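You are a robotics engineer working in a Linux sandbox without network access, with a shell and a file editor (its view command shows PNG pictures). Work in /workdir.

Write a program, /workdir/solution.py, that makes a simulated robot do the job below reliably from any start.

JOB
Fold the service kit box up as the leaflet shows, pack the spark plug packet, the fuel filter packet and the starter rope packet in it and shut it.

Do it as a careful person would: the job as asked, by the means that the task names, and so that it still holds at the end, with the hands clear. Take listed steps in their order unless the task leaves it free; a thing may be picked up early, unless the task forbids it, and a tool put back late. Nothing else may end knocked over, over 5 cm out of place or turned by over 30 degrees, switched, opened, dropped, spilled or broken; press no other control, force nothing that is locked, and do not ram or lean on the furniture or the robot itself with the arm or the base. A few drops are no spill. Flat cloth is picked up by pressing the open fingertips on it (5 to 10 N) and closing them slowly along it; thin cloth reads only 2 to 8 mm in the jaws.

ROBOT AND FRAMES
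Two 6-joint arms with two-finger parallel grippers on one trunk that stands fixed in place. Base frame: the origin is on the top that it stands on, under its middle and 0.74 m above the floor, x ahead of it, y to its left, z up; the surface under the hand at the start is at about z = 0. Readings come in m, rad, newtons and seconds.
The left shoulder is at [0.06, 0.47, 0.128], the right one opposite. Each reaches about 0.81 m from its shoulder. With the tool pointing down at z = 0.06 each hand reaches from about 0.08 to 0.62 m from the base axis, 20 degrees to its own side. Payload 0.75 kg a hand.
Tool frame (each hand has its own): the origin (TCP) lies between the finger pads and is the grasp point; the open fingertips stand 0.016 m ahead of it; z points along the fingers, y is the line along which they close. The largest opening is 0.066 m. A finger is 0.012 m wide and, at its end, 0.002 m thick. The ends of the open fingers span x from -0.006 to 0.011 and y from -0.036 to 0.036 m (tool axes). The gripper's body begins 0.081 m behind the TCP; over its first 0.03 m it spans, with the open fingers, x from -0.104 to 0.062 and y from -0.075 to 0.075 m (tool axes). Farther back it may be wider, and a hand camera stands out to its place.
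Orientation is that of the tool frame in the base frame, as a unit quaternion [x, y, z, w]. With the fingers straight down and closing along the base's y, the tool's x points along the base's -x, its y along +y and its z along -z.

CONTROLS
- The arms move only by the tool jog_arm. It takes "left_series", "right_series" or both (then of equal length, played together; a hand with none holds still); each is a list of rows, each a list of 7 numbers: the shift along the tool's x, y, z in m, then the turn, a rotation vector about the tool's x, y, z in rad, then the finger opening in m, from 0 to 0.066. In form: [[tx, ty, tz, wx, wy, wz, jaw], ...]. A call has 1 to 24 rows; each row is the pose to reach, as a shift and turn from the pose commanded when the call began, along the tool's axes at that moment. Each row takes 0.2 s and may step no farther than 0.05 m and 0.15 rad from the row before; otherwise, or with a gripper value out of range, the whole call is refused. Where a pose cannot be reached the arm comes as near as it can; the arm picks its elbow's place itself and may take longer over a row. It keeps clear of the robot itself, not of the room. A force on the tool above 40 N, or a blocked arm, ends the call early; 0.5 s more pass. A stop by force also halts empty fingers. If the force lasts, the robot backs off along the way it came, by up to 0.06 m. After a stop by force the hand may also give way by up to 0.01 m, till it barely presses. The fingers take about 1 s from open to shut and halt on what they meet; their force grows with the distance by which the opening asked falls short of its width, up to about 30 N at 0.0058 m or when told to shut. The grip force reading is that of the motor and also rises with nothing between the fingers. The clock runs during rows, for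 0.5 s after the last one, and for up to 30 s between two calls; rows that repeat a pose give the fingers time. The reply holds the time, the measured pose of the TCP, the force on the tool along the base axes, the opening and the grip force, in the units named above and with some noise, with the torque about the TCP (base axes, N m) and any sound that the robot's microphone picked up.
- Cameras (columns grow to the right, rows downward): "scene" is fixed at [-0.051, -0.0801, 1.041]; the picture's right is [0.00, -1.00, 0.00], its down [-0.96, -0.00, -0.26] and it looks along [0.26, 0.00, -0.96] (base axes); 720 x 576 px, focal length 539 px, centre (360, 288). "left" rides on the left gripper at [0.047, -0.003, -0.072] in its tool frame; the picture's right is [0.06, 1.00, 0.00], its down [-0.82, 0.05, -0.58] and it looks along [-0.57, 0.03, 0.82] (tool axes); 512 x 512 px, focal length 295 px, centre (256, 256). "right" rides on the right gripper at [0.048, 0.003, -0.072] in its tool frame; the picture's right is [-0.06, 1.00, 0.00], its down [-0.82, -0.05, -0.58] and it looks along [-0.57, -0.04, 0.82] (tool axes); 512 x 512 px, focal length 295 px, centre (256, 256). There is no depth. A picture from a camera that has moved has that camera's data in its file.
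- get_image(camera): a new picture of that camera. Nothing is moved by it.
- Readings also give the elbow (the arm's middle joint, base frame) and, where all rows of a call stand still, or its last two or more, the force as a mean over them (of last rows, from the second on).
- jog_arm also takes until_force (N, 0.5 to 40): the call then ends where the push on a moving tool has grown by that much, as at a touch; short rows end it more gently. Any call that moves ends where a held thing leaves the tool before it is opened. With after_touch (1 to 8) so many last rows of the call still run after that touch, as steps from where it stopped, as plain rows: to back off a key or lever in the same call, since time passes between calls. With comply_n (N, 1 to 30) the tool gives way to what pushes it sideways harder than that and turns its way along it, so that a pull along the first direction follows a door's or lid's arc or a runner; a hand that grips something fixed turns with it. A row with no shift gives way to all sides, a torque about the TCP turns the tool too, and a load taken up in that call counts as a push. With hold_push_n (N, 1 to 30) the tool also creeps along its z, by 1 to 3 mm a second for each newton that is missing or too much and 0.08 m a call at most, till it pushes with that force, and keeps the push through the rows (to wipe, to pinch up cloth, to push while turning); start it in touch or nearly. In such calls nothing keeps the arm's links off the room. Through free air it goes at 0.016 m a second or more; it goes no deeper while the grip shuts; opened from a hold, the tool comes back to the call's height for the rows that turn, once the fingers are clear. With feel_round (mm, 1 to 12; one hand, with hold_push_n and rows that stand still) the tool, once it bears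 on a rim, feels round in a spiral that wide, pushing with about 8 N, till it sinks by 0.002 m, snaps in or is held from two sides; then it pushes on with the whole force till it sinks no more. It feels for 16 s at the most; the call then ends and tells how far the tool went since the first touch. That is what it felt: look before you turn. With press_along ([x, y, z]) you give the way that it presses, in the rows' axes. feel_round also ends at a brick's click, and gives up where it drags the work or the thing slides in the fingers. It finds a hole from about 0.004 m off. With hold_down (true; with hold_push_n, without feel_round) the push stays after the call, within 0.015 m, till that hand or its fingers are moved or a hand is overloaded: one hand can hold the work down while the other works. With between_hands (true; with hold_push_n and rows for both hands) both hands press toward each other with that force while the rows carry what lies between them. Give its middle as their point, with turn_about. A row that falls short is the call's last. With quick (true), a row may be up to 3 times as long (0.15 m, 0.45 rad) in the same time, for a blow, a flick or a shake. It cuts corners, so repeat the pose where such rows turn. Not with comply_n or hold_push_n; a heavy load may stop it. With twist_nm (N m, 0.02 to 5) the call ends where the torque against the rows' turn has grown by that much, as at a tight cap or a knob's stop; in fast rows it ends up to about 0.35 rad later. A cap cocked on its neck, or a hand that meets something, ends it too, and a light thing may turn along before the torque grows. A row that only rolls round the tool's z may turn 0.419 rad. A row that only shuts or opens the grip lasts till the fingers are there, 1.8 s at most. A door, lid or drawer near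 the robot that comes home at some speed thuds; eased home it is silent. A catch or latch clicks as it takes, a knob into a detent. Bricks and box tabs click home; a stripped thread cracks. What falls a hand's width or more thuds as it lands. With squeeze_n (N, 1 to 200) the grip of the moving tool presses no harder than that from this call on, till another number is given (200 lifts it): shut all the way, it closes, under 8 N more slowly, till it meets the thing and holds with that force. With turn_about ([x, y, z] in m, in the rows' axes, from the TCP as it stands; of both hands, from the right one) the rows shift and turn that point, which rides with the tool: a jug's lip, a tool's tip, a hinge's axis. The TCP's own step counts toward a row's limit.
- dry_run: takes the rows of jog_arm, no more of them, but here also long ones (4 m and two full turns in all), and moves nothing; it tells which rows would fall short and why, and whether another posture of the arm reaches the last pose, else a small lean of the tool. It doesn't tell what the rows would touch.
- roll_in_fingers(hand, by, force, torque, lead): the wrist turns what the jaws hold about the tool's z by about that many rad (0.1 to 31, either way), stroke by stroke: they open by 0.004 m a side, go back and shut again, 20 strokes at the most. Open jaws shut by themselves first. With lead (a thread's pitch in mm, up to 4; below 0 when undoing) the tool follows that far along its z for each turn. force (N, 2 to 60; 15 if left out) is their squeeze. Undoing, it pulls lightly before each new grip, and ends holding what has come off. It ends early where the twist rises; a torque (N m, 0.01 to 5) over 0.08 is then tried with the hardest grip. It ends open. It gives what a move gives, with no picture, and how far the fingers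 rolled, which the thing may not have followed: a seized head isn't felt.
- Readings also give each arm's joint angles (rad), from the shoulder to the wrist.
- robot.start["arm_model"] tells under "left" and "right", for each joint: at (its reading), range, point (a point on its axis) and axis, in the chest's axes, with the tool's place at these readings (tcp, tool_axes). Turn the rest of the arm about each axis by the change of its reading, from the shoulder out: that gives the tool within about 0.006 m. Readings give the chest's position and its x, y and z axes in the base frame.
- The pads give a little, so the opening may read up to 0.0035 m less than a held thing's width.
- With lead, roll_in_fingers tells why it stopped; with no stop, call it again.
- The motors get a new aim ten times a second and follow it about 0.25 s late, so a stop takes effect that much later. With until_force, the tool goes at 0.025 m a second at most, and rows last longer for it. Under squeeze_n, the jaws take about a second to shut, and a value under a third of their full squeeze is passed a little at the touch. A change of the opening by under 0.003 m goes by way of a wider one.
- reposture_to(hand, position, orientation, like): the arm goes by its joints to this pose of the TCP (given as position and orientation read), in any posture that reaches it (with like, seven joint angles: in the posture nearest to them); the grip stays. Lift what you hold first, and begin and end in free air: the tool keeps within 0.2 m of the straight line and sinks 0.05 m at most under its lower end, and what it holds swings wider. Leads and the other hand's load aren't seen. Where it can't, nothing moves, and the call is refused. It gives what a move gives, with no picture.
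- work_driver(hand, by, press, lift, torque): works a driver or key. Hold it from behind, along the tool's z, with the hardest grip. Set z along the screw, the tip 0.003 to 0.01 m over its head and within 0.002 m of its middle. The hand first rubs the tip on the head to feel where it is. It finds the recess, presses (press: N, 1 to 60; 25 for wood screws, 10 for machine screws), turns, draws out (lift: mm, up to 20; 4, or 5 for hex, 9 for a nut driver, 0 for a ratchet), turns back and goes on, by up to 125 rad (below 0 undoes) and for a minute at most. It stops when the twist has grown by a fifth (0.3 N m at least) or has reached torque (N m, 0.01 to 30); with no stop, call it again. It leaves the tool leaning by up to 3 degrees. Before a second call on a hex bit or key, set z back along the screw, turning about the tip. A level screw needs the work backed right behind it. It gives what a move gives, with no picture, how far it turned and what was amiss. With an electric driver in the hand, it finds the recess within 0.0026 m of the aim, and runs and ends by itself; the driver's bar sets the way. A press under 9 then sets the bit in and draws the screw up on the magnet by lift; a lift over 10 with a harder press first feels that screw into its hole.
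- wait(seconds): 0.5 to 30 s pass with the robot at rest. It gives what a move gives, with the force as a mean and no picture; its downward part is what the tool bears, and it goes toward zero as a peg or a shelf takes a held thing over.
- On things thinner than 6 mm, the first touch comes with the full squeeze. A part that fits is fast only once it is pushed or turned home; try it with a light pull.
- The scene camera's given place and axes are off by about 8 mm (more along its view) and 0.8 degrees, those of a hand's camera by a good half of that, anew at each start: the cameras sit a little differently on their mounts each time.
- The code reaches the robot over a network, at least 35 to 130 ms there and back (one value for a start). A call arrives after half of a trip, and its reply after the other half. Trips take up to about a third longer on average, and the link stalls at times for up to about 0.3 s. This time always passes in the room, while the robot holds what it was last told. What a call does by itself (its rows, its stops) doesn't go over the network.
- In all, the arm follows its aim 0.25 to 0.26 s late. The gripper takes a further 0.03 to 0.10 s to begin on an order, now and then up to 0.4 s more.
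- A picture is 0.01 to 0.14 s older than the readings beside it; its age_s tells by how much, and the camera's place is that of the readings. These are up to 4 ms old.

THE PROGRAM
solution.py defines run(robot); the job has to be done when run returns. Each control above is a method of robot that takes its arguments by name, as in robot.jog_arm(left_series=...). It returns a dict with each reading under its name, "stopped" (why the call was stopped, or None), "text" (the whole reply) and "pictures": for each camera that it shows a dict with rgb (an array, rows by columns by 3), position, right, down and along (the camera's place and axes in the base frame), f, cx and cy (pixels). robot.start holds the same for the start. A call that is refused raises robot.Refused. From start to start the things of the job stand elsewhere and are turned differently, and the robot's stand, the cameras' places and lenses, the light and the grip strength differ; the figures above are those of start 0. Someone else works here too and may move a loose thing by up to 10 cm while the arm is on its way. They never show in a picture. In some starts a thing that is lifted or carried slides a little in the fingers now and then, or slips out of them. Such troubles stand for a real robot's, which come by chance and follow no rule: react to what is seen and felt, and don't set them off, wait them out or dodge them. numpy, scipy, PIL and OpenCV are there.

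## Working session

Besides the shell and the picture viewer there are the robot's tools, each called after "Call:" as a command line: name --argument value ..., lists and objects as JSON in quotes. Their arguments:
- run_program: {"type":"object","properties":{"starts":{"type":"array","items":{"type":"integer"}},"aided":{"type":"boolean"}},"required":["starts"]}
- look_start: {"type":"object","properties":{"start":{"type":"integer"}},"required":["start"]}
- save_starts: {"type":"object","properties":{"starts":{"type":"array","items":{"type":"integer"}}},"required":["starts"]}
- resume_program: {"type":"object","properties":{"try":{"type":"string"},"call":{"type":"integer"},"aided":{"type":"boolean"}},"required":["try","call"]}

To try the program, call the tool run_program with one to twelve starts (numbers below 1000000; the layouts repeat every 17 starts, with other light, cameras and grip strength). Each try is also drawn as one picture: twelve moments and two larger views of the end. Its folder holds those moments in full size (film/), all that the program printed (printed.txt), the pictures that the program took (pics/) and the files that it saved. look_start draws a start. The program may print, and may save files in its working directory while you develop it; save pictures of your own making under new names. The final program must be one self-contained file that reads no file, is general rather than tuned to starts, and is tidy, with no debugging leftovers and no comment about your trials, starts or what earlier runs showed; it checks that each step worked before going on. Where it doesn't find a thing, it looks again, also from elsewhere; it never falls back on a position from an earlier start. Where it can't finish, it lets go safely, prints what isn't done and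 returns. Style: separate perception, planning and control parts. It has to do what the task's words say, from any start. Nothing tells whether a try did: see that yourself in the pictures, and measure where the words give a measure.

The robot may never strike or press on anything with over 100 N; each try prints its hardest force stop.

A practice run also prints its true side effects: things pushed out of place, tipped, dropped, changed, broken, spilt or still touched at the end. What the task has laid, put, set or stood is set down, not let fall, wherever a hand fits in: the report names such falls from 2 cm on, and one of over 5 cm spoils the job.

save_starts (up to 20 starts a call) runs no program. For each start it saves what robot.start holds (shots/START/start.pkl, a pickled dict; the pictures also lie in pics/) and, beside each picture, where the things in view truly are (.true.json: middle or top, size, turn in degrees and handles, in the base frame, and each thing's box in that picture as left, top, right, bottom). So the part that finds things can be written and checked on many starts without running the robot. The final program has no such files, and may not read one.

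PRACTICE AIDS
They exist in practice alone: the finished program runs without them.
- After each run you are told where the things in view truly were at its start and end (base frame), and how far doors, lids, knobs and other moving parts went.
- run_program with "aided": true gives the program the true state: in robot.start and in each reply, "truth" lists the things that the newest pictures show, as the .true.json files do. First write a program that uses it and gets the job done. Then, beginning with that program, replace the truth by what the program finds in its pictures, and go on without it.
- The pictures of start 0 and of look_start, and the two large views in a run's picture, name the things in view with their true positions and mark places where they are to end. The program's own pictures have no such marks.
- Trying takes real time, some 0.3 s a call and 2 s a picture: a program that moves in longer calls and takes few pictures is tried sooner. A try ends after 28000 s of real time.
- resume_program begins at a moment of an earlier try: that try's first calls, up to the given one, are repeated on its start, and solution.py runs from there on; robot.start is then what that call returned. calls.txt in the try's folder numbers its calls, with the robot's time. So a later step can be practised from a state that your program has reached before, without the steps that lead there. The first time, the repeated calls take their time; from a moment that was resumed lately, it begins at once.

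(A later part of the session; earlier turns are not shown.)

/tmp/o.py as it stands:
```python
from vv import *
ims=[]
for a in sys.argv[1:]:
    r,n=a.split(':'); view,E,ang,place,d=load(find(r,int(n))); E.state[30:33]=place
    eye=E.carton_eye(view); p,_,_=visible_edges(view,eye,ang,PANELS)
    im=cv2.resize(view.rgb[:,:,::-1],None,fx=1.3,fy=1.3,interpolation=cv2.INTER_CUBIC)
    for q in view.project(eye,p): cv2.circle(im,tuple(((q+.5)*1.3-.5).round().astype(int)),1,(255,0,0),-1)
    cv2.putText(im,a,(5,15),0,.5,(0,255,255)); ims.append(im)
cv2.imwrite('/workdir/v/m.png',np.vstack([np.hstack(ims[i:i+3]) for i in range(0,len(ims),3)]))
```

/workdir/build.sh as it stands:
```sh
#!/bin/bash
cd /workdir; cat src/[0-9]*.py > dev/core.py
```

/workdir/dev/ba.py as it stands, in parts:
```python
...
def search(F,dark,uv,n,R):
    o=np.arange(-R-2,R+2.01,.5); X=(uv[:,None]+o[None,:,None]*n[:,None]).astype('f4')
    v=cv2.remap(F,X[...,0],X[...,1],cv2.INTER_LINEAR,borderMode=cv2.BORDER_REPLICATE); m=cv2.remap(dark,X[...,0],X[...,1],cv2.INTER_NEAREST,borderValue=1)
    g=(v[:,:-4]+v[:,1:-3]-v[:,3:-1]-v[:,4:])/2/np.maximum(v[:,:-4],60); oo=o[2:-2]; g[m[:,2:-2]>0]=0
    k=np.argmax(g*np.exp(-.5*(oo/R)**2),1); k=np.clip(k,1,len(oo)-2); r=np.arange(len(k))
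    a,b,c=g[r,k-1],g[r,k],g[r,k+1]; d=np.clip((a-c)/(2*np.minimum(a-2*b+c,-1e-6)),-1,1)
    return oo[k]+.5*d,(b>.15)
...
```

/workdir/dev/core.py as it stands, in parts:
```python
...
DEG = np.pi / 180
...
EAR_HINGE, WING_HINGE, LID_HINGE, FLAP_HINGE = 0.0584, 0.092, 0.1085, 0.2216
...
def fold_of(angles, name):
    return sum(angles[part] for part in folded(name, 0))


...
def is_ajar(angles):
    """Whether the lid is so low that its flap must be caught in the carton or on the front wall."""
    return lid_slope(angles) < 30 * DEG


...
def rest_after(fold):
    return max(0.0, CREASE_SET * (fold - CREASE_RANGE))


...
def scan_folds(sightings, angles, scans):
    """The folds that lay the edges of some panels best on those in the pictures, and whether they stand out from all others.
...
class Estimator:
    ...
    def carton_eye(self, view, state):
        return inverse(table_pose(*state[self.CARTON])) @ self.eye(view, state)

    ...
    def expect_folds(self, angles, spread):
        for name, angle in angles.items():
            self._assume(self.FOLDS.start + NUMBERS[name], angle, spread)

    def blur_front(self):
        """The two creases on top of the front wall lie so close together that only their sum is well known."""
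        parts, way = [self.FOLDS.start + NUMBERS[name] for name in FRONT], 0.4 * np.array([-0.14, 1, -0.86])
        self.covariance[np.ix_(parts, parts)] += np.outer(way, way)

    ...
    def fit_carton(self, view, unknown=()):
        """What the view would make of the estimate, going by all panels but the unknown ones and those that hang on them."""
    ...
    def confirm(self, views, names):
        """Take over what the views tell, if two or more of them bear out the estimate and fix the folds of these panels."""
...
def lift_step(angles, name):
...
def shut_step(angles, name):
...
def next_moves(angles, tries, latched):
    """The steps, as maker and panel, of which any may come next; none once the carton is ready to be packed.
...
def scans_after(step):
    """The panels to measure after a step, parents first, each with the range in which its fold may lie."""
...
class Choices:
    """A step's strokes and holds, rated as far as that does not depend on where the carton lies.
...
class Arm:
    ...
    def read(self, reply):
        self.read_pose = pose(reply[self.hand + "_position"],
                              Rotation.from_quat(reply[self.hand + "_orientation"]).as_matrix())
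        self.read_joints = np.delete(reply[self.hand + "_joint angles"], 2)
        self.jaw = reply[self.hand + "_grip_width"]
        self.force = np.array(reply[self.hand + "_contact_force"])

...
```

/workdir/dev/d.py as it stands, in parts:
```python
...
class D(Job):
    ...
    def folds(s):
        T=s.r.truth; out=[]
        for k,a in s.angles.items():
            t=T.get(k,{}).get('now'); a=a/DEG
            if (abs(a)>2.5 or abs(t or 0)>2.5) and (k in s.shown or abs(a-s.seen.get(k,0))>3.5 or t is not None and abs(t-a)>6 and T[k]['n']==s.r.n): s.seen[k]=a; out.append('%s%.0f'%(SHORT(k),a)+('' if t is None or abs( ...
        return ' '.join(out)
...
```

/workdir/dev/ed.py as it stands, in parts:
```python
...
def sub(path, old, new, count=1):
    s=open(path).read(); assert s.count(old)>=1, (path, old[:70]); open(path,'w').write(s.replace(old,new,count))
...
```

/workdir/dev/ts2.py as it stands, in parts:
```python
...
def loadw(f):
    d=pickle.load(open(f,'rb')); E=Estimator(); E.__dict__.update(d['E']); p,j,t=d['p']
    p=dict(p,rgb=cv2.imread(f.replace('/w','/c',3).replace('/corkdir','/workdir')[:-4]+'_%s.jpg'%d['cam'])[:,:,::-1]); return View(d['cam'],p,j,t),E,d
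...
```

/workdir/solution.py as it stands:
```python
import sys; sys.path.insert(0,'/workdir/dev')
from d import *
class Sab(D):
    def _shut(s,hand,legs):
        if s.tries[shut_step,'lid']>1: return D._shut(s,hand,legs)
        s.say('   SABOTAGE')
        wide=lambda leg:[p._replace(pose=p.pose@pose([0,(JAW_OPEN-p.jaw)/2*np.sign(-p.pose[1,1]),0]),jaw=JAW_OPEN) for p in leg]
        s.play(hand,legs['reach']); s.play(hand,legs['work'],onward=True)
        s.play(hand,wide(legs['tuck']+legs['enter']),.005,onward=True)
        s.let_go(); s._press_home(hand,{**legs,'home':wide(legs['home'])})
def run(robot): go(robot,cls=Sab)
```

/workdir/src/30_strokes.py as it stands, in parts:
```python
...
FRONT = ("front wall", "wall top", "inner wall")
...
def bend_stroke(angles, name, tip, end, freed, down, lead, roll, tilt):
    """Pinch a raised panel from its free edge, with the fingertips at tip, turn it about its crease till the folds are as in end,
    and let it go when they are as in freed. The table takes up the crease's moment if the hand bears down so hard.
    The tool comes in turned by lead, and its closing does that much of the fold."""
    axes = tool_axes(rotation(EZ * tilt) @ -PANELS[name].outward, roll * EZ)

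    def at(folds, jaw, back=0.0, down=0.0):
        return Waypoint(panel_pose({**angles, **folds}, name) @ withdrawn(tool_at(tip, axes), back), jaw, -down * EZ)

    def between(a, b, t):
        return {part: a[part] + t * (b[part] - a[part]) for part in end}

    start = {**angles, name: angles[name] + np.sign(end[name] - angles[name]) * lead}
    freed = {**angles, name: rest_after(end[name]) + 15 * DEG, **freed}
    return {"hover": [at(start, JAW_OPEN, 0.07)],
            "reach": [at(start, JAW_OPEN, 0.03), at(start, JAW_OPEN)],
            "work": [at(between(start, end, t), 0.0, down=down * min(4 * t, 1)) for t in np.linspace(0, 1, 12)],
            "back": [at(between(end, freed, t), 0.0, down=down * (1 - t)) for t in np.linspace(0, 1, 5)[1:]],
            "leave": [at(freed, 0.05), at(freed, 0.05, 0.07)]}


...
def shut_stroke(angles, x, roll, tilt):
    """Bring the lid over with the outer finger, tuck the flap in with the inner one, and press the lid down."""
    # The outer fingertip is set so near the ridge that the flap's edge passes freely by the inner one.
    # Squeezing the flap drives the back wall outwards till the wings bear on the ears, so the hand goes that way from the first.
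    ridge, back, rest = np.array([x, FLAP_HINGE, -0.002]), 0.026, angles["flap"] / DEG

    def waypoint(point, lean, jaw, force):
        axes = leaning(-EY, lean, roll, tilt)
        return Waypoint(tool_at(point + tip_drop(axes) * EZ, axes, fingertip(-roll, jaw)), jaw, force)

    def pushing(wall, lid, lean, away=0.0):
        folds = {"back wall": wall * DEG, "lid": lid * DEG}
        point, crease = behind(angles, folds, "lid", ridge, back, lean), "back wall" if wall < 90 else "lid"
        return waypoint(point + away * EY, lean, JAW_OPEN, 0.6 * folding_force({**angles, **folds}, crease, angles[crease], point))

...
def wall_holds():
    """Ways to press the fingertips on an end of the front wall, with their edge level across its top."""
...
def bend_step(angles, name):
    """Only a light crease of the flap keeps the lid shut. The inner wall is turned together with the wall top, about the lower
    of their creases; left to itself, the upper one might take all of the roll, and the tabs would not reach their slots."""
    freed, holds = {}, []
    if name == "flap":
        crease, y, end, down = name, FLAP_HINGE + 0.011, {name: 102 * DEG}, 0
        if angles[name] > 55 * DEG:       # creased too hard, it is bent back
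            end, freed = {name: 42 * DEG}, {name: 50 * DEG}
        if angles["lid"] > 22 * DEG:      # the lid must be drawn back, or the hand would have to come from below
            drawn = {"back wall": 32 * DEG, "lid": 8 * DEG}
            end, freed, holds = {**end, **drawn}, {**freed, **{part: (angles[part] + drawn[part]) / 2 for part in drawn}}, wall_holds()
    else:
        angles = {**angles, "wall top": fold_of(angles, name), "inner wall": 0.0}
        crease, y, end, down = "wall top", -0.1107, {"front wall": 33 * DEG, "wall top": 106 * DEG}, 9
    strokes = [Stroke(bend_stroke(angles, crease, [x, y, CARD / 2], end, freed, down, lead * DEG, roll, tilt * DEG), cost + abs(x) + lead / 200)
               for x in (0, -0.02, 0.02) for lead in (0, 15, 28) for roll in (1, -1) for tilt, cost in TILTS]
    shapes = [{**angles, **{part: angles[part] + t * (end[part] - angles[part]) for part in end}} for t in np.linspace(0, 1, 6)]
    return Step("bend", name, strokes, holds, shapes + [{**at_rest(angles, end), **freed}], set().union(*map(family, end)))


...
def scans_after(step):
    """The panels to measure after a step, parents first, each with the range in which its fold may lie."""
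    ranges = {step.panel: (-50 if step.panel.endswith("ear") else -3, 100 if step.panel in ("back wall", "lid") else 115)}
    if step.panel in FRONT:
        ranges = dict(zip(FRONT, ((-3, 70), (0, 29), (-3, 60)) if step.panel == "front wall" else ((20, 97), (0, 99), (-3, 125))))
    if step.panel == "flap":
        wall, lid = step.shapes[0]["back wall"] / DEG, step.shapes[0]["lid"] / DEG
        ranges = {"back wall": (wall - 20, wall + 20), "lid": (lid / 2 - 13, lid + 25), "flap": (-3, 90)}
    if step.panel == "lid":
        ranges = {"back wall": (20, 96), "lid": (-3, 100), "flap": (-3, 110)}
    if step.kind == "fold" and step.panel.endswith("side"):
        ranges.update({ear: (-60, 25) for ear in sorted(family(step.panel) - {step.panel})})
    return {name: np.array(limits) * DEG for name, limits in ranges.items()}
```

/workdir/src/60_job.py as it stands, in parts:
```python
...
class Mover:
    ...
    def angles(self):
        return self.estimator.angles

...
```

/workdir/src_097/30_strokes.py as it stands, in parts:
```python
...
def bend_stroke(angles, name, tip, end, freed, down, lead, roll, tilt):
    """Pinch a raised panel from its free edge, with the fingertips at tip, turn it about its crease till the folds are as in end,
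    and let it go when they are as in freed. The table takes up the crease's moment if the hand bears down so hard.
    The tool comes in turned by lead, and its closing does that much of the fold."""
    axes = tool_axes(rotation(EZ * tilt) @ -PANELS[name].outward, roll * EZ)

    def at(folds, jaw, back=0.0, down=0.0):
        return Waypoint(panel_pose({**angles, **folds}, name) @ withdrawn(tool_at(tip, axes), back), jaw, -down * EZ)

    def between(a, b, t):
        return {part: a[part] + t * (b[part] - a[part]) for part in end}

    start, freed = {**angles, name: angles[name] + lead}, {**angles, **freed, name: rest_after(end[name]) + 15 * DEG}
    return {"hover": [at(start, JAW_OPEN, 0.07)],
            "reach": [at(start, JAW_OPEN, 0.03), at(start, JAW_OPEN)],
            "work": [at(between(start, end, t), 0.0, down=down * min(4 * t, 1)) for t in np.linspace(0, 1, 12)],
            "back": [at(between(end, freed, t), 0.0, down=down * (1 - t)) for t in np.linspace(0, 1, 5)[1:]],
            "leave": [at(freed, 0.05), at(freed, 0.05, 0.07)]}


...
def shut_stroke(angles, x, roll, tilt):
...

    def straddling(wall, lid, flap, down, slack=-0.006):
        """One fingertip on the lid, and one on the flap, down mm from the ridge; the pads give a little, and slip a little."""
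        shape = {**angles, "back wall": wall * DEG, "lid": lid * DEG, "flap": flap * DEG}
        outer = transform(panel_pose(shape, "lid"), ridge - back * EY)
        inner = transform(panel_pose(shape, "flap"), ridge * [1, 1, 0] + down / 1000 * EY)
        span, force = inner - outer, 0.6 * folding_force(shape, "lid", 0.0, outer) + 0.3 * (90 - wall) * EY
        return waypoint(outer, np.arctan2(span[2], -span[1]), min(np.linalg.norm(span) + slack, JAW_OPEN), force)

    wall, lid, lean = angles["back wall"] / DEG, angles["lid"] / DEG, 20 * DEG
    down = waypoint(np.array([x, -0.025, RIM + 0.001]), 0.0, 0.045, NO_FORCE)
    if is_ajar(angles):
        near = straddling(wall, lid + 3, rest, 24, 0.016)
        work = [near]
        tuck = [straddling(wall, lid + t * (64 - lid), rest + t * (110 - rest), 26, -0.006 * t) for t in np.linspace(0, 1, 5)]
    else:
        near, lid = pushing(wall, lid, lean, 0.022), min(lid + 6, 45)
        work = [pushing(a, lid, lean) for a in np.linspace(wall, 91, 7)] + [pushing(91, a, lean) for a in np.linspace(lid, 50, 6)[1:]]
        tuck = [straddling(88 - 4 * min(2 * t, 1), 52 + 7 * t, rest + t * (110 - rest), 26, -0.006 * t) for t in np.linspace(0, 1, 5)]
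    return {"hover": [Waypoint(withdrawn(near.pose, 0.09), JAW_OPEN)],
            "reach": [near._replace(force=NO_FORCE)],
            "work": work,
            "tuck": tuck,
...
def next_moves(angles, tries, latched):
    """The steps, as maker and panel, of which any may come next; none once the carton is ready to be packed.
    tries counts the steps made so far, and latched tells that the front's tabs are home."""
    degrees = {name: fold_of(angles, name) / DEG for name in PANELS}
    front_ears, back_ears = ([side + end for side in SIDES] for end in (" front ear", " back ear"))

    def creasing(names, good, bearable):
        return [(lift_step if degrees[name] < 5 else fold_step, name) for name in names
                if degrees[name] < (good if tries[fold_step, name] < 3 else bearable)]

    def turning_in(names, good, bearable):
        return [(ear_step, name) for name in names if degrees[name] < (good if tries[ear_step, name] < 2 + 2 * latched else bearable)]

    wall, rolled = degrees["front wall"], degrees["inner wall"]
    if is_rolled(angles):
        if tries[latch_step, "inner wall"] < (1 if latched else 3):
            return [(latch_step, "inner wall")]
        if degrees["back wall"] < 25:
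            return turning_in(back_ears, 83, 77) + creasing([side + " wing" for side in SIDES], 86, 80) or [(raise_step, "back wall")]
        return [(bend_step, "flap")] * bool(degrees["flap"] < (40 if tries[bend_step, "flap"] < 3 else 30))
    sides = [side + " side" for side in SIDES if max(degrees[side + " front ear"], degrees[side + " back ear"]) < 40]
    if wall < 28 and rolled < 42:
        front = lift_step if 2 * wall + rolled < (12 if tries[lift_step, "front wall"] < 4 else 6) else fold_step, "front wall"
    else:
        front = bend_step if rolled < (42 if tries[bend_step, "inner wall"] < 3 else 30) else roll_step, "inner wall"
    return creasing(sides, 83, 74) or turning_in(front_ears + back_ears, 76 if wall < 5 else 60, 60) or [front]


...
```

```bash
cd /workdir; cp -r src src_098; cp src_097/*.py src/; cat > /tmp/e4.py <<'EOF'
import sys; sys.path.insert(0,'dev')
from ed import *
ST='src/30_strokes.py'; JB='src/60_job.py'
sub(ST,'''    start, freed = {**angles, name: angles[name] + lead}, {**angles, **freed, name: rest_after(end[name]) + 15 * DEG}
''','''    start = {**angles, name: angles[name] + np.sign(end[name] - angles[name]) * lead}
    freed = {**angles, name: rest_after(end[name]) + 15 * DEG, **freed}
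''')
sub(ST,'''        if angles["lid"] > 22 * DEG:      # the lid must be drawn back, or the hand would have to come from below
            drawn = {"back wall": 32 * DEG, "lid": 8 * DEG}
            end, freed, holds = {**end, **drawn}, {part: (angles[part] + drawn[part]) / 2 for part in drawn}, wall_holds()
''','''        if angles[name] > 55 * DEG:       # creased too hard, it is bent back
            end, freed = {name: 28 * DEG}, {name: 48 * DEG}
        if angles["lid"] > 22 * DEG:      # the lid must be drawn back, or the hand would have to come from below
            drawn = {"back wall": 32 * DEG, "lid": 8 * DEG}
            end, freed, holds = {**end, **drawn}, {**freed, **{part: (angles[part] + drawn[part]) / 2 for part in drawn}}, wall_holds()
''')
sub(ST,'''        return [(bend_step, "flap")] * bool(degrees["flap"] < (40 if tries[bend_step, "flap"] < 3 else 30))
''','''        least, most = (40, 70) if tries[bend_step, "flap"] < 3 + tries[shut_step, "lid"] // 2 else (30, 120)
        return [] if least <= degrees["flap"] <= most or is_ajar(angles) else [(bend_step, "flap")]
''')
sub(ST,'''    ridge, back, rest = np.array([x, FLAP_HINGE, -0.002]), 0.026, angles["flap"] / DEG
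''','''    ridge, back, rest = np.array([x, FLAP_HINGE, -0.002]), 0.026, angles["flap"] / DEG
    squeeze = -0.0075 if angles["lid"] < 22 * DEG else -0.006       # a lid that is creased already comes deeper between the fingers
''')
sub(ST,'slack=-0.006):','slack=squeeze):')
s=open(ST).read(); assert s.count('26, -0.006 * t)')==2; open(ST,'w').write(s.replace('26, -0.006 * t)','26, squeeze * t)'))
sub(ST,'''    if step.panel == "flap":
        wall, lid = step''','''    if step.panel in FRONT and step.kind == "lift":
        ranges = dict(zip(FRONT, ((-3, 30), (0, 24), (-3, 6))))
    if step.panel == "flap":
        wall, lid = step''')
EOF
python /tmp/e4.py && ./build.sh; cat dev/ts3.py; ls runs/098_start217/w2[89]*; grep -n -A22 "def confirm" src/20_perception.py; grep -n -A10 "def blur_front" src/20_perception.py; grep -n -A12 "def expect_folds" src/20_perception.py; grep -n -A14 "def fit_carton" src/20_perception.py; grep -h "LIFT FW" runs/09[478]_start*/say.txt | sed -E 's/.*-> //; s/ e\[.*//' | tr '\n' ';'
```

```text
# ts3.py run n n .. : redo one measure
from ts2 import *
run=glob.glob('/workdir/runs/%s*'%sys.argv[1])[0]; S=[]; E=None
for n in map(int,sys.argv[2:]):
    view,E1,d=loadw(run+'/w%03d.pkl'%n); E=E or E1; sc=d['scans']; t=time.time()
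    r=E.fit_carton(view,sc); S.append((view,E.carton_eye(view,r.state))); folds,clear=scan_folds(S,E.angles,sc); E.expect_folds(folds,.06)
    print(n,'%.2f'%r.share,clear,{k:round(v/DEG) for k,v in folds.items()},'%.1fs'%(time.time()-t))
print(E.confirm([v for v,_ in S],sc),*['%s%.0f(%.0f)+-%.1f'%(SHORT(k),E.angles[k]/DEG,d['truth'][k]['now'],E.doubt(k)/DEG) for k in sc])
runs/098_start217/w283.pkl
runs/098_start217/w290.pkl
runs/098_start217/w292.pkl
runs/098_start217/w296.pkl
431:    def confirm(self, views, names):
432-        """Take over what the views tell, if two or more of them bear out the estimate and fix the folds of these panels."""
433-        trial, good = copy.deepcopy(self), 0
434-        for view in views:
435-            fit = trial.fit_carton(view)
436-            if fit.good:
437-                trial.accept(fit)
438-                good += 1
439-        sure = good >= 2 and all(trial.doubt(name) < 2 * DEG for name in names if name != "wall top")
440-        if sure:
441-            self.accept(trial)
442-        return sure
443-
444-    def sensitivity(self, view, tool, name):
445-        """By how many pixels, all told, a panel's edges would move with its fold, were the view's camera riding on the pose tool."""
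446-        eye, shape = inverse(self.carton) @ tool @ inverse(view.tool) @ view.given, Shape(self.angles)
447-        edges = shape.edges(view, eye, {name})
448-        moves = np.einsum("nij,nj->ni", view.pose_jacobian(eye, edges.points)[..., :3], shape.levers(edges)[:, NUMBERS[name]] @ eye[:3, :3])
449-        return np.sqrt(edges.weights @ (moves * edges.normals).sum(1) ** 2)
450-
451-    def accept(self, fit):
452-        self.state, self.covariance = fit.state, (fit.covariance + fit.covariance.T) / 2
453-
336:    def blur_front(self):
337-        """The two creases on top of the front wall lie so close together that only their sum is well known."""
338-        parts, way = [self.FOLDS.start + NUMBERS[name] for name in FRONT], 0.4 * np.array([-0.14, 1, -0.86])
339-        self.covariance[np.ix_(parts, parts)] += np.outer(way, way)
340-
341-    def loosen(self, shift, turn, fold=0.0):
342-        """The carton may have moved by about so much; a crease that has been bent may have, too."""
343-        folds = fold * np.where(np.abs(self.state[self.FOLDS]) > 2 * DEG, 1, 0.3) * (np.arange(len(PANELS)) > 0)
344-        self.covariance[30:, 30:] += np.diag(np.r_[shift, shift, turn, folds] ** 2)
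345-
346-    # ---- what the pictures tell ----
332:    def expect_folds(self, angles, spread):
333-        for name, angle in angles.items():
334-            self._assume(self.FOLDS.start + NUMBERS[name], angle, spread)
335-
336-    def blur_front(self):
337-        """The two creases on top of the front wall lie so close together that only their sum is well known."""
338-        parts, way = [self.FOLDS.start + NUMBERS[name] for name in FRONT], 0.4 * np.array([-0.14, 1, -0.86])
339-        self.covariance[np.ix_(parts, parts)] += np.outer(way, way)
340-
341-    def loosen(self, shift, turn, fold=0.0):
342-        """The carton may have moved by about so much; a crease that has been bent may have, too."""
343-        folds = fold * np.where(np.abs(self.state[self.FOLDS]) > 2 * DEG, 1, 0.3) * (np.arange(len(PANELS)) > 0)
344-        self.covariance[30:, 30:] += np.diag(np.r_[shift, shift, turn, folds] ** 2)
411:    def fit_carton(self, view, unknown=()):
412-        """What the view would make of the estimate, going by all panels but the unknown ones and those that hang on them."""
413-        def edges_of(eye, state):
414-            shape = Shape(self._angles(state))
415-            edges = shape.edges(view, eye, set(PANELS).difference(*map(family, unknown)))
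416-            return edges, shape.levers(edges)
417-
418-        def score(pixels, blur):
419-            return (view.edge_votes(pixels[:, :len(steady.points)], steady.normals, max(2.0, 0.3 * blur)) @ steady.weights
420-                    + 0.5 * view.votes(view.card, pixels[:, len(steady.points):]) @ signs)
421-
422-        eye = self.carton_eye(view, self.state)
423-        steady, (probes, signs) = edges_of(eye, self.state)[0], Shape(self.angles).probes(eye)
424-        inside = view.shows(view.project(eye, probes), -40)
425-        steady = chosen(steady, slice(None, None, 1 + len(steady.points) // 250))
FW9 WT0(6) IW5(0);FW9 WT-1(8) IW9(-0);FW10 WT1(10) IW6(0);;FW10(6) WT1(12) IW8(2);WT14(18) IW3(-0);FW3 WT0(21) IW19(-0);FW13 IW-3(0);FW6 WT14 IW-3(-0);WT-1(9) IW8(-2);FW11 WT1(11) IW10(0);FW5 WT1(15) IW10(-1);FW3 WT15(17);FW8 WT1(9) IW6(-0);FW10 WT1(9) IW7(-0);FW8 WT-1(9) IW10(0);WT14(18);WT15(19);FW12;FW11 WT2;FW4 WT1(15) IW11(-1);FW8 WT0(10) IW7(-0);FW7 WT0(12) IW12(-0);FW12;FW8 WT-0(10) IW9(-0);FW9 WT-1(9) IW8(-0);FW8 WT1(10) IW5(-0);FW11 WT-0(3);FW8 WT36(9) IW24(0);;FW9(6) WT-0(11) IW7(-0);FW5 WT-0(14) IW12(-0);FW3 WT1(20) IW16(-1);FW4 WT1(15) IW13(-1);FW11;FW9 WT-0(10) IW9(-0);FW3 WT-0(17) IW17(-1);FW11 WT-0(4);FW11;
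```

```bash
cd /workdir/dev; cat > /tmp/m1.py <<'EOF'
import sys; sys.path.insert(0,'/workdir/dev')
from ts2 import *
import re
part=int(sys.argv[1]); dirs=['/workdir/runs/098_start217']+sorted(glob.glob('/workdir/runs/097_start*'))[:9]
for run in dirs[part::2]:
    m=re.search(r'^(\d+) .*LIFT FW @(\d+)',open(run+'/say.txt').read(),re.M)
    ns=[n for n in range(int(m.group(2))+1,int(m.group(1))+1) if os.path.exists(run+'/w%03d.pkl'%n)]
    out=[]
    for rg in (((-3,70),(0,29),(-3,60)),((-3,30),(0,24),(-3,6))):
        S=[];E=None; sc={k:np.array(v)*DEG for k,v in zip(FRONT,rg)}
        for n in ns:
            view,E1,d=loadw(run+'/w%03d.pkl'%n); E=E or E1
            r=E.fit_carton(view,sc); S.append((view,E.carton_eye(view,r.state))); folds,clear=scan_folds(S,E.angles,sc); E.expect_folds(folds,.06)
            if fold_of(folds,'inner wall')>20*DEG: E.blur_front()
        ok=E.confirm([v for v,_ in S],sc)
        out.append('%s %s scan%s -> %s'%(clear,ok,[round(v/DEG) for v in folds.values()],[round(E.angles[k]/DEG) for k in sc]))
    print(run[-12:],'true',[round(d['truth'][k]['now']) for k in sc],*out,sep=' | ',flush=True)
EOF
(timeout 100 python /tmp/m1.py 0 & timeout 100 python /tmp/m1.py 1; wait)
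```

```text
Traceback (most recent call last):
  File "/tmp/m1.py", line 7, in <module>
    ns=[n for n in range(int(m.group(2))+1,int(m.group(1))+1) if os.path.exists(run+'/w%03d.pkl'%n)]
                                                                 ^^
NameError: name 'os' is not defined. Did you forget to import 'os'?
Traceback (most recent call last):
  File "/tmp/m1.py", line 7, in <module>
    ns=[n for n in range(int(m.group(2))+1,int(m.group(1))+1) if os.path.exists(run+'/w%03d.pkl'%n)]
                                                                 ^^
NameError: name 'os' is not defined. Did you forget to import 'os'?
```

```bash
cd /workdir/dev; sed -i 's/^import re$/import re,os/' /tmp/m1.py; (timeout 100 python /tmp/m1.py 0 & timeout 100 python /tmp/m1.py 1; wait)
```

```text
097_start203 | true | [8, 9, 0] | True True scan[11, 0, 6] -> [10, 1, 7] | True True scan[12, 0, 3] -> [10, 2, 5]
098_start217 | true | [9, 9, 0] | False True scan[9, 28, 30] -> [8, 36, 24] | True True scan[8, 14, -3] -> [8, 13, -4]
097_start210 | true | [2, 18, -1] | True True scan[3, 14, 1] -> [2, 14, 2] | True True scan[3, 14, 1] -> [2, 14, 2]
097_start205 | true | [8, 9, 0] | True True scan[8, 0, 12] -> [8, -1, 10] | True True scan[12, 0, 3] -> [9, 2, 5]
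097_start213 | true | [12, 0, 0] | True True scan[12, 0, -2] -> [12, 0, -2] | True True scan[12, 0, -2] -> [12, 0, -2]
097_start212 | true | [1, 19, -1] | True True scan[3, 14, 1] -> [2, 15, 2] | True True scan[3, 14, 1] -> [2, 15, 2]
097_start215 | true | [2, 15, -1] | True True scan[5, 0, 12] -> [4, 1, 12] | True True scan[5, 14, -2] -> [3, 14, -1]
097_start214 | true | [9, 3, 0] | True True scan[9, 0, 5] -> [10, -1, 3] | True True scan[9, 0, 5] -> [10, -1, 3]
097_start216 | true | [6, 10, 0] | True True scan[9, 0, 8] -> [8, 0, 7] | True True scan[6, 14, -3] -> [7, 13, -4]
097_start217 | true | [7, 12, 0] | False True scan[8, 0, 9] -> [7, 2, 10] | True True scan[6, 14, -2] -> [6, 14, -2]
```

```bash
cd /workdir; ./build.sh; cat src/[0-9]*.py > solution.py; cp -r src src_099; cd dev; timeout 60 python - <<'EOF'
import sys; sys.path.insert(0,'/workdir'); import solution as S
from collections import Counter
D=S.DEG; A={k:90*D for k in S.PANELS}; A['floor']=0
T=Counter({(S.latch_step,'inner wall'):1})
for bw,lid,fl in ((35,0,0),(35,0,50),(46,48,25),(46,48,78),(46,44,56),(86,78,93),(87,93,86)):
    B={**A,'back wall':bw*D,'lid':lid*D,'flap':fl*D}; m=S.next_moves(B,T,True); st=(m[0][0](B,m[0][1]) if m else S.shut_step(B,'lid'))
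    print(bw,lid,fl,st.kind,round(S.Choices(st).stroke_ratings.max(),1),{k:(v/D).round() for k,v in S.scans_after(st).items()})
print(S.scans_after(S.lift_step({k:0.0 for k in S.PANELS},'front wall')))
EOF
```

```text
35 0 0 bend 3.9 {'back wall': array([15., 55.]), 'lid': array([-13.,  25.]), 'flap': array([-3., 90.])}
35 0 50 shut 1.8 {'back wall': array([20., 96.]), 'lid': array([ -3., 100.]), 'flap': array([ -3., 110.])}
46 48 25 bend 4.8 {'back wall': array([26., 66.]), 'lid': array([11., 73.]), 'flap': array([-3., 90.])}
46 48 78 bend 5.2 {'back wall': array([26., 66.]), 'lid': array([11., 73.]), 'flap': array([-3., 90.])}
46 44 56 shut 3.4 {'back wall': array([20., 96.]), 'lid': array([ -3., 100.]), 'flap': array([ -3., 110.])}
86 78 93 shut 2.9 {'back wall': array([20., 96.]), 'lid': array([ -3., 100.]), 'flap': array([ -3., 110.])}
87 93 86 press_home 4.0 {'back wall': array([20., 96.]), 'lid': array([ -3., 100.]), 'flap': array([ -3., 110.])}
{'front wall': array([-0.05235988,  0.52359878]), 'wall top': array([0.        , 0.41887902]), 'inner wall': array([-0.05235988,  0.10471976])}
```

Call:
run_program --starts '[300,301,302,303,304,305,306,307,308,309]' --aided false

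```text
start 300: the program ran to its end; ended at 1277 s after 546 calls; force stops 1, the hardest at 40 N; side effects: none; picture: runs/099_start300/film.png
truly, at the start (base frame, m): service kit box middle [0.154, -0.198, 0.002], turned 169.0 degrees; spark plug packet middle [0.3, 0.15, 0.01], turned 110.0 degrees; service kit box inside top [0.154, -0.2, 0.003], turned 169.0 degrees; fuel filter packet middle [0.154, 0.126, 0.01], turned -169.0 degrees; starter rope packet middle [0.546, 0.305, 0.009], turned -134.0 degrees; service kit box left front ear middle [0.289, -0.135, 0.002], turned to -0.0 degrees (shut 90.0, open 0.0); service kit box wall top middle [0.175, -0.088, 0.002], turned to -0.0 degrees (shut 90.0, open 0.0); service kit box front wall middle [0.17, -0.115, 0.002], turned to -0.0 degrees (shut 90.0, open 0.0); service kit box inner wall middle [0.18, -0.062, 0.002], turned to -0.0 degrees (shut 90.0, open 0.0); service kit box left side middle [0.272, -0.221, 0.002], turned to 0.0 degrees (shut 90.0, open 0.0); service kit box left back ear middle [0.256, -0.304, 0.002], turned to 0.0 degrees (shut 90.0, open 0.0); box leaflet middle [0.476, -0.261, 0.133], turned -90.0 degrees; service kit box back wall middle [0.139, -0.282, 0.002], turned to -0.0 degrees (shut 90.0, open 0.0); service kit box right front ear middle [0.053, -0.09, 0.002], turned to -0.0 degrees (shut 90.0, open 0.0); service kit box right side middle [0.036, -0.176, 0.002], turned to 0.0 degrees (shut 90.0, open 0.0); service kit box left lid wing middle [0.23, -0.384, 0.002], turned to 0.0 degrees (shut 90.0, open 0.0)
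truly, at the end (base frame, m): service kit box inside top [0.217, 0.099, 0.003], turned 49.0 degrees; red spray tip middle [0.18, 0.35, 0.008], turned -83.0 degrees; box leaflet middle [0.476, -0.261, 0.133], turned -90.0 degrees; service kit box right back ear middle [0.221, 0.189, 0.025], turned to 89.4 degrees (shut 90.0, open 0.0); service kit box right lid wing middle [0.275, 0.169, 0.031], turned to 92.6 degrees (shut 90.0, open 0.0); service kit box right side middle [0.282, 0.17, 0.025], turned to 89.9 degrees (shut 90.0, open 0.0); service kit box back wall middle [0.172, 0.139, 0.025], turned to 87.3 degrees (shut 90.0, open 0.0); service kit box lid middle [0.213, 0.103, 0.048], turned to 93.3 degrees (shut 90.0, open 0.0); service kit box wall top middle [0.263, 0.059, 0.048], turned to 91.5 degrees (shut 90.0, open 0.0); service kit box lid flap middle [0.256, 0.065, 0.028], turned to 86.3 degrees (shut 90.0, open 0.0); service kit box inner wall middle [0.26, 0.062, 0.025], turned to 87.6 degrees (shut 90.0, open 0.0); service kit box front wall middle [0.265, 0.057, 0.025], turned to 89.4 degrees (shut 90.0, open 0.0)
truly, parts that move: service kit box left front ear turns from 90 (shut) to 0 (open) degrees: -0 at the start, -53.2 to 154.3 on the way, 89.6 at the end; service kit box wall top turns from 90 (shut) to 0 (open) degrees: -0 at the start, -0.4 to 97.2 on the way, 91.5 at the end; service kit box front wall turns from 90 (shut) to 0 (open) degrees: -0 at the start, -1.2 to 90.6 on the way, 89.4 at the end; service kit box inner wall turns from 90 (shut) to 0 (open) degrees: -0 at the start, -0 to 109.9 on the way, 87.6 at the end; service kit box left side turns from 90 (shut) to 0 (open) degrees: 0 at the start, 0 to 154.6 on the way,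 89.4 at the end; service kit box left back ear turns from 90 (shut) to 0 (open) degrees: 0 at the start, -53.1 to 158.8 on the way, 89.4 at the end; service kit box back wall turns from 90 (shut) to 0 (open) degrees: -0 at the start, -2.9 to 90.5 on the way, 87.3 at the end; service kit box right front ear turns from 90 (shut) to 0 (open) degrees: -0 at the start, -51 to 162.3 on the way, 89.6 at the end
Trying again, as the arm stopped in row 10 (right hand): the force on the tool passed its limit at 40 N.
The box is folded, packed and shut.

start 301: the program ran to its end; ended at 1347 s after 582 calls; force stops 2, the hardest at 40 N; side effects: none; picture: runs/099_start301/film.png
truly, at the start (base frame, m): service kit box middle [0.151, -0.179, 0.002], turned 129.0 degrees; spark plug packet middle [0.284, 0.093, 0.01], turned -88.0 degrees; service kit box inside top [0.149, -0.18, 0.003], turned 129.0 degrees; fuel filter packet middle [0.452, -0.081, 0.01], turned -112.0 degrees; starter rope packet middle [0.418, 0.088, 0.009], turned -57.0 degrees; box leaflet middle [0.477, -0.385, 0.133], turned -96.0 degrees; service kit box left front ear middle [0.294, -0.218, 0.002], turned to -0.0 degrees (shut 90.0, open 0.0); service kit box inner wall middle [0.258, -0.092, 0.002], turned to -0.0 degrees (shut 90.0, open 0.0); service kit box left side middle [0.226, -0.273, 0.002], turned to 0.0 degrees (shut 90.0, open 0.0); service kit box wall top middle [0.238, -0.109, 0.002], turned to -0.0 degrees (shut 90.0, open 0.0); service kit box right front ear middle [0.143, -0.031, 0.002], turned to -0.0 degrees (shut 90.0, open 0.0); service kit box left back ear middle [0.16, -0.326, 0.002], turned to 0.0 degrees (shut 90.0, open 0.0);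 service kit box front wall middle [0.217, -0.126, 0.002], turned to -0.0 degrees (shut 90.0, open 0.0); red spray tip middle [0.18, 0.3, 0.008], turned -83.0 degrees; service kit box back wall middle [0.084, -0.233, 0.002], turned to -0.0 degrees (shut 90.0, open 0.0); service kit box left lid wing middle [0.088, -0.37, 0.002], turned to 0.0 degrees (shut 90.0, open 0.0)
truly, at the end (base frame, m): service kit box middle [0.233, -0.007, 0.002], turned -127.0 degrees; service kit box inside top [0.234, -0.008, 0.003], turned -127.0 degrees; yellow spray tip middle [0.22, 0.38, 0.008], turned -95.0 degrees; box leaflet middle [0.477, -0.385, 0.133], turned -96.0 degrees; red spray tip middle [0.18, 0.3, 0.008], turned -83.0 degrees; service kit box right lid wing middle [0.18, -0.083, 0.029], turned to 87.8 degrees (shut 90.0, open 0.0); service kit box right side middle [0.174, -0.084, 0.025], turned to 89.8 degrees (shut 90.0, open 0.0); service kit box left side middle [0.291, 0.07, 0.025], turned to 89.8 degrees (shut 90.0, open 0.0)
truly, parts that move: service kit box left front ear turns from 90 (shut) to 0 (open) degrees: -0 at the start, -69.7 to 159.8 on the way, 89.6 at the end; service kit box inner wall turns from 90 (shut) to 0 (open) degrees: -0 at the start, -0.1 to 109.6 on the way, 84.6 at the end; service kit box left side turns from 90 (shut) to 0 (open) degrees: 0 at the start, 0 to 159.5 on the way, 89.8 at the end; service kit box wall top turns from 90 (shut) to 0 (open) degrees: -0 at the start, -0 to 102.6 on the way, 94.5 at the end; service kit box right front ear turns from 90 (shut) to 0 (open) degrees: -0 at the start, -76.6 to 161.8 on the way, 89.6 at the end; service kit box left back ear turns from 90 (shut) to 0 (open) degrees: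 0 at the start, -69.6 to 165 on the way, 89.4 at the end; service kit box front wall turns from 90 (shut) to 0 (open) degrees: -0 at the start, -0.1 to 90.8 on the way, 89.4 at the end; service kit box back wall turns from 90 (shut) to 0 (open) degrees: -0 at the start, -2 to 90.5 on the way, 87.4 at the end
Trying again, as the arm stopped in row 9 (right hand): the force on the tool passed its limit at 40 N.
Trying again, as the arm stopped in row 9 (left hand): the force on the tool passed its limit at 40 N.
The box is folded, packed and shut.

start 302: the program ran to its end; ended at 1409 s after 614 calls; force stops 3, the hardest at 40 N; side effects: none; picture: runs/099_start302/film.png
truly, at the start (base frame, m): service kit box middle [0.22, -0.274, 0.002], turned -177.0 degrees; spark plug packet middle [0.389, -0.121, 0.01], turned -19.0 degrees; service kit box inside top [0.22, -0.276, 0.003], turned -177.0 degrees; fuel filter packet middle [0.002, -0.114, 0.01], turned -22.0 degrees; starter rope packet middle [0.63, -0.016, 0.009], turned 2.0 degrees; service kit box back wall middle [0.225, -0.359, 0.002], turned to -0.0 degrees (shut 90.0, open 0.0); service kit box left back ear middle [0.345, -0.352, 0.002], turned to 0.0 degrees (shut 90.0, open 0.0); service kit box left side middle [0.34, -0.267, 0.002], turned to 0.0 degrees (shut 90.0, open 0.0); service kit box left lid wing middle [0.339, -0.436, 0.002], turned to 0.0 degrees (shut 90.0, open 0.0); service kit box lid middle [0.229, -0.439, 0.002], turned to -0.0 degrees (shut 90.0, open 0.0); service kit box front wall middle [0.215, -0.189, 0.002], turned to -0.0 degrees (shut 90.0, open 0.0); box leaflet middle [0.506, -0.476, 0.133], turned -78.0 degrees; service kit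 box left front ear middle [0.335, -0.18, 0.002], turned to -0.0 degrees (shut 90.0, open 0.0); service kit box lid flap middle [0.234, -0.515, 0.002], turned to 0.0 degrees (shut 90.0, open 0.0); service kit box wall top middle [0.214, -0.162, 0.002], turned to -0.0 degrees (shut 90.0, open 0.0); service kit box right side middle [0.1, -0.281, 0.002], turned to 0.0 degrees (shut 90.0, open 0.0)
truly, at the end (base frame, m): service kit box middle [0.329, -0.163, 0.002], turned 19.0 degrees; spark plug packet middle [0.425, 0.431, 0.01], turned -151.0 degrees; service kit box inside top [0.328, -0.162, 0.003], turned 19.0 degrees; fuel filter packet middle [0.334, 0.522, 0.01], turned 29.0 degrees; starter rope packet middle [0.355, 0.442, 0.009], turned 30.0 degrees; yellow spray tip middle [0.22, 0.28, 0.008], turned -95.0 degrees; box leaflet middle [0.506, -0.476, 0.133], turned -78.0 degrees; service kit box left front ear middle [0.283, -0.243, 0.027], turned to 85.7 degrees (shut 90.0, open 0.0); service kit box wall top middle [0.359, -0.249, 0.042], turned to 33.0 degrees (shut 90.0, open 0.0); service kit box inner wall middle [0.352, -0.229, 0.054], turned to 72.6 degrees (shut 90.0, open 0.0); service kit box front wall middle [0.354, -0.235, 0.02], turned to 51.8 degrees (shut 90.0, open 0.0); service kit box left side middle [0.236, -0.196, 0.025], turned to 85.1 degrees (shut 90.0, open 0.0); red spray tip middle [0.18, 0.2, 0.008], turned -83.0 degrees; service kit box right front ear middle [0.414, -0.198, 0.027], turned to 84.8 degrees (shut 90.0, open 0.0); service kit box left back ear middle [0.241, -0.13, 0.027], turned to 84.7 degrees (shut 90.0, open 0.0); service kit box right side middle [0.421, -0.131, 0.025], turned to 86.7 degrees (shut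 90.0, open 0.0)
truly, parts that move: service kit box back wall turns from 90 (shut) to 0 (open) degrees: -0 at the start, -0.9 to 2.7 on the way, 0 at the end; service kit box left back ear turns from 90 (shut) to 0 (open) degrees: 0 at the start, -42.2 to 160.8 on the way, 84.7 at the end; service kit box left side turns from 90 (shut) to 0 (open) degrees: 0 at the start, 0 to 151.6 on the way, 85.1 at the end; service kit box left lid wing turns from 90 (shut) to 0 (open) degrees: 0 at the start, 0 to 0.3 on the way, 0.2 at the end; service kit box lid turns from 90 (shut) to 0 (open) degrees: -0 at the start, -0.3 to 1.2 on the way, -0 at the end; service kit box front wall turns from 90 (shut) to 0 (open) degrees: -0 at the start, -1.5 to 90.6 on the way, 51.8 at the end; service kit box left front ear turns from 90 (shut) to 0 (open) degrees: -0 at the start, -42.2 to 161.8 on the way, 85.7 at the end; service kit box lid flap turns from 90 (shut) to 0 (open) degrees: 0 at the start, 0 to 0.1 on the way, 0 at the end
Trying again, as the arm stopped in row 9 (right hand): the force on the tool passed its limit at 40 N.
Trying again, as the arm stopped in row 23 (left hand): the force on the tool passed its limit at 40 N.
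Giving up, as inner wall has been tried too often.
Not done: folding the box up, packing the starter rope packet, packing the fuel filter packet, packing the spark plug packet, shutting the box.

start 303: the program ran to its end; ended at 1499 s after 638 calls; force stops 5, the hardest at 40 N; side effects: none; picture: runs/099_start303/film.png
truly, at the start (base frame, m): service kit box middle [0.084, -0.243, 0.002], turned -57.0 degrees; spark plug packet middle [0.174, 0.054, 0.01], turned 119.0 degrees; service kit box inside top [0.086, -0.243, 0.003], turned -57.0 degrees; fuel filter packet middle [0.343, 0.024, 0.01], turned 58.0 degrees; starter rope packet middle [0.405, 0.127, 0.009], turned 74.0 degrees; service kit box lid flap middle [0.286, -0.111, 0.002], turned to 0.0 degrees (shut 90.0, open 0.0); service kit box left lid wing middle [0.165, -0.06, 0.002], turned to 0.0 degrees (shut 90.0, open 0.0); service kit box lid middle [0.222, -0.153, 0.002], turned to -0.0 degrees (shut 90.0, open 0.0); service kit box left back ear middle [0.089, -0.097, 0.002], turned to 0.0 degrees (shut 90.0, open 0.0); service kit box back wall middle [0.156, -0.197, 0.002], turned to -0.0 degrees (shut 90.0, open 0.0); service kit box right lid wing middle [0.285, -0.242, 0.002], turned to 0.0 degrees (shut 90.0, open 0.0); box leaflet middle [0.555, -0.257, 0.133], turned -88.0 degrees; service kit box right back ear middle [0.221, -0.297, 0.002], turned to 0.0 degrees (shut 90.0, open 0.0); red spray tip middle [0.18, 0.3, 0.008], turned -83.0 degrees; service kit box left side middle [0.018, -0.143, 0.002], turned to 0.0 degrees (shut 90.0, open 0.0); service kit box right side middle [0.15, -0.344, 0.002], turned to 0.0 degrees (shut 90.0, open 0.0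)
truly, at the end (base frame, m): service kit box middle [0.203, 0.019, 0.002], turned -43.0 degrees; service kit box inside top [0.204, 0.02, 0.003], turned -43.0 degrees; yellow spray tip middle [0.22, 0.38, 0.008], turned -95.0 degrees; red spray tip middle [0.18, 0.3, 0.008], turned -83.0 degrees; box leaflet middle [0.555, -0.257, 0.133], turned -88.0 degrees; service kit box left lid wing middle [0.139, 0.086, 0.028], turned to 88.2 degrees (shut 90.0, open 0.0); service kit box left side middle [0.132, 0.085, 0.025], turned to 89.8 degrees (shut 90.0, open 0.0); service kit box back wall middle [0.246, 0.065, 0.025], turned to 87.5 degrees (shut 90.0, open 0.0)
truly, parts that move: service kit box lid flap turns from 90 (shut) to 0 (open) degrees: 0 at the start, -0.2 to 104.2 on the way, 84.3 at the end; service kit box left lid wing turns from 90 (shut) to 0 (open) degrees: 0 at the start, 0 to 172 on the way, 88.2 at the end; service kit box lid turns from 90 (shut) to 0 (open) degrees: -0 at the start, -0.1 to 95.3 on the way, 95.3 at the end; service kit box left back ear turns from 90 (shut) to 0 (open) degrees: 0 at the start, -70.2 to 161.7 on the way, 86.4 at the end; service kit box back wall turns from 90 (shut) to 0 (open) degrees: -0 at the start, -2.9 to 90.5 on the way, 87.5 at the end; service kit box right lid wing turns from 90 (shut) to 0 (open) degrees: 0 at the start, 0 to 172 on the way, 88.2 at the end; service kit box right back ear turns from 90 (shut) to 0 (open) degrees: 0 at the start, -43.3 to 157.8 on the way, 89.4 at the end; service kit box left side turns from 90 (shut) to 0 (open) degrees: 0 at the start, 0 to 159.5 on the way, 89.8 at the end
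Trying again, as the arm stopped in row 9 (left hand): the force on the tool passed its limit at 40 N.
Trying again, as the arm stopped in row 4 (right hand): the force on the tool passed its limit at 40 N.
Trying again, as the arm stopped in row 3 (right hand): the force on the tool passed its limit at 40 N.
Trying again, as the arm stopped in row 8 (right hand): the force on the tool passed its limit at 40 N.
Trying again, as the arm stopped in row 8 (right hand): the force on the tool passed its limit at 40 N.
Trying again, as the fingers have missed the starter rope packet.
Trying again, as the flap has come down on the front wall.
The box is folded, packed and shut.

start 304: the program ran to its end; ended at 1591 s after 673 calls; force stops 2, the hardest at 40 N; side effects: none; picture: runs/099_start304/film.png
truly, at the start (base frame, m): service kit box middle [0.11, -0.27, 0.002], turned -146.0 degrees; spark plug packet middle [0.03, 0.151, 0.01], turned 41.0 degrees; service kit box inside top [0.111, -0.271, 0.003], turned -146.0 degrees; fuel filter packet middle [0.29, 0.065, 0.01], turned 151.0 degrees; starter rope packet middle [0.602, 0.148, 0.009], turned 170.0 degrees; service kit box left front ear middle [0.161, -0.131, 0.002], turned to -0.0 degrees (shut 90.0, open 0.0); service kit box left back ear middle [0.257, -0.274, 0.002], turned to 0.0 degrees (shut 90.0, open 0.0); service kit box left lid wing middle [0.294, -0.349, 0.002], turned to 0.0 degrees (shut 90.0, open 0.0); service kit box left side middle [0.21, -0.203, 0.002], turned to 0.0 degrees (shut 90.0, open 0.0); box leaflet middle [0.543, -0.232, 0.133], turned -75.0 degrees; service kit box back wall middle [0.157, -0.341, 0.002], turned to -0.0 degrees (shut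 90.0, open 0.0); service kit box lid middle [0.202, -0.407, 0.002], turned to -0.0 degrees (shut 90.0, open 0.0); service kit box lid flap middle [0.244, -0.47, 0.002], turned to 0.0 degrees (shut 90.0, open 0.0); service kit box wall top middle [0.048, -0.177, 0.002], turned to -0.0 degrees (shut 90.0, open 0.0); service kit box inner wall middle [0.033, -0.155, 0.002], turned to -0.0 degrees (shut 90.0, open 0.0); service kit box front wall middle [0.063, -0.199, 0.002], turned to -0.0 degrees (shut 90.0, open 0.0)
truly, at the end (base frame, m): service kit box inside top [0.253, 0.042, 0.003], turned -55.0 degrees; yellow spray tip middle [0.22, 0.43, 0.008], turned -95.0 degrees; red spray tip middle [0.18, 0.35, 0.008], turned -83.0 degrees; box leaflet middle [0.543, -0.232, 0.133], turned -75.0 degrees; service kit box left side middle [0.196, 0.121, 0.025], turned to 89.5 degrees (shut 90.0, open 0.0); service kit box back wall middle [0.303, 0.077, 0.025], turned to 87.3 degrees (shut 90.0, open 0.0)
truly, parts that move: service kit box left front ear turns from 90 (shut) to 0 (open) degrees: -0 at the start, -51 to 157.6 on the way, 89.6 at the end; service kit box left back ear turns from 90 (shut) to 0 (open) degrees: 0 at the start, -51 to 161 on the way, 88.7 at the end; service kit box left lid wing turns from 90 (shut) to 0 (open) degrees: 0 at the start, 0 to 172 on the way, 88.5 at the end; service kit box left side turns from 90 (shut) to 0 (open) degrees: 0 at the start, 0 to 152.4 on the way, 89.5 at the end; service kit box back wall turns from 90 (shut) to 0 (open) degrees: -0 at the start, -1.9 to 90.5 on the way, 87.3 at the end; service kit box lid turns from 90 (shut) to 0 (open) degrees: -0 at the start, -0.5 to 93.3 on the way, 93.3 at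 the end; service kit box lid flap turns from 90 (shut) to 0 (open) degrees: 0 at the start, 0 to 110.1 on the way, 86.3 at the end; service kit box wall top turns from 90 (shut) to 0 (open) degrees: -0 at the start, -0.4 to 109.9 on the way, 92.7 at the end
Trying again, as the arm stopped in row 9 (left hand): the force on the tool passed its limit at 40 N.
Trying again, as the arm stopped in row 10 (right hand): the force on the tool passed its limit at 40 N.
Trying again, as the flap has come down on the front wall.
The box is folded, packed and shut.

start 305: the program ran to its end; ended at 1285 s after 560 calls; force stops 2, the hardest at 40 N; side effects: none; picture: runs/099_start305/film.png
truly, at the start (base frame, m): service kit box middle [0.144, -0.277, 0.002], turned -168.0 degrees; spark plug packet middle [0.164, 0.001, 0.01], turned 78.0 degrees; service kit box inside top [0.144, -0.279, 0.003], turned -168.0 degrees; fuel filter packet middle [0.292, 0.038, 0.01], turned -39.0 degrees; starter rope packet middle [0.642, 0.127, 0.009], turned 154.0 degrees; service kit box left lid wing middle [0.286, -0.418, 0.002], turned to 0.0 degrees (shut 90.0, open 0.0); service kit box left back ear middle [0.279, -0.334, 0.002], turned to 0.0 degrees (shut 90.0, open 0.0); service kit box left side middle [0.261, -0.252, 0.002], turned to 0.0 degrees (shut 90.0, open 0.0); service kit box lid middle [0.179, -0.439, 0.002], turned to -0.0 degrees (shut 90.0, open 0.0); service kit box back wall middle [0.162, -0.36, 0.002], turned to -0.0 degrees (shut 90.0, open 0.0); service kit box left front ear middle [0.243, -0.166, 0.002], turned to -0.0 degrees (shut 90.0, open 0.0); box leaflet middle [0.532, -0.196, 0.133], turned -77.0 degrees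; service kit box lid flap middle [0.195, -0.512, 0.002], turned to 0.0 degrees (shut 90.0, open 0.0); service kit box inner wall middle [0.114, -0.142, 0.002], turned to -0.0 degrees (shut 90.0, open 0.0); service kit box wall top middle [0.12, -0.168, 0.002], turned to -0.0 degrees (shut 90.0, open 0.0); service kit box front wall middle [0.126, -0.194, 0.002], turned to -0.0 degrees (shut 90.0, open 0.0)
truly, at the end (base frame, m): service kit box middle [0.192, -0.098, 0.002], turned -146.0 degrees; service kit box inside top [0.193, -0.099, 0.003], turned -146.0 degrees; yellow spray tip middle [0.22, 0.43, 0.008], turned -95.0 degrees; red spray tip middle [0.18, 0.35, 0.008], turned -83.0 degrees; service kit box back wall middle [0.227, -0.15, 0.025], turned to 87.4 degrees (shut 90.0, open 0.0); service kit box right lid wing middle [0.118, -0.154, 0.029], turned to 87.8 degrees (shut 90.0, open 0.0); service kit box right side middle [0.112, -0.152, 0.025], turned to 89.8 degrees (shut 90.0, open 0.0); service kit box lid middle [0.196, -0.104, 0.046], turned to 94.7 degrees (shut 90.0, open 0.0); box leaflet middle [0.532, -0.196, 0.133], turned -77.0 degrees; service kit box left back ear middle [0.283, -0.107, 0.025], turned to 89.4 degrees (shut 90.0, open 0.0)
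truly, parts that move: service kit box left lid wing turns from 90 (shut) to 0 (open) degrees: 0 at the start, 0 to 172 on the way, 87.9 at the end; service kit box left back ear turns from 90 (shut) to 0 (open) degrees: 0 at the start, -50.6 to 158.5 on the way, 89.4 at the end; service kit box left side turns from 90 (shut) to 0 (open) degrees: 0 at the start, 0 to 153.8 on the way, 89.8 at the end; service kit box lid turns from 90 (shut) to 0 (open) degrees: -0 at the start, -0.2 to 94.7 on the way, 94.7 at the end; service kit box back wall turns from 90 (shut) to 0 (open) degrees: -0 at the start, -0.3 to 90.5 on the way, 87.4 at the end; service kit box left front ear turns from 90 (shut) to 0 (open) degrees: -0 at the start, -50.7 to 153.6 on the way, 89.6 at the end; service kit box lid flap turns from 90 (shut) to 0 (open) degrees: 0 at the start, 0 to 108 on the way, 84.9 at the end; service kit box inner wall turns from 90 (shut) to 0 (open) degrees: -0 at the start, -0 to 105.8 on the way, 84.3 at the end
Trying again, as the arm stopped in row 9 (right hand): the force on the tool passed its limit at 40 N.
Trying again, as the arm stopped in row 3 (right hand): the force on the tool passed its limit at 40 N.
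Trying again, as the flap has come down on the front wall.
The box is folded, packed and shut.

start 306: the program ran to its end; ended at 1294 s after 569 calls; force stops 3, the hardest at 44 N; side effects: none; picture: runs/099_start306/film.png
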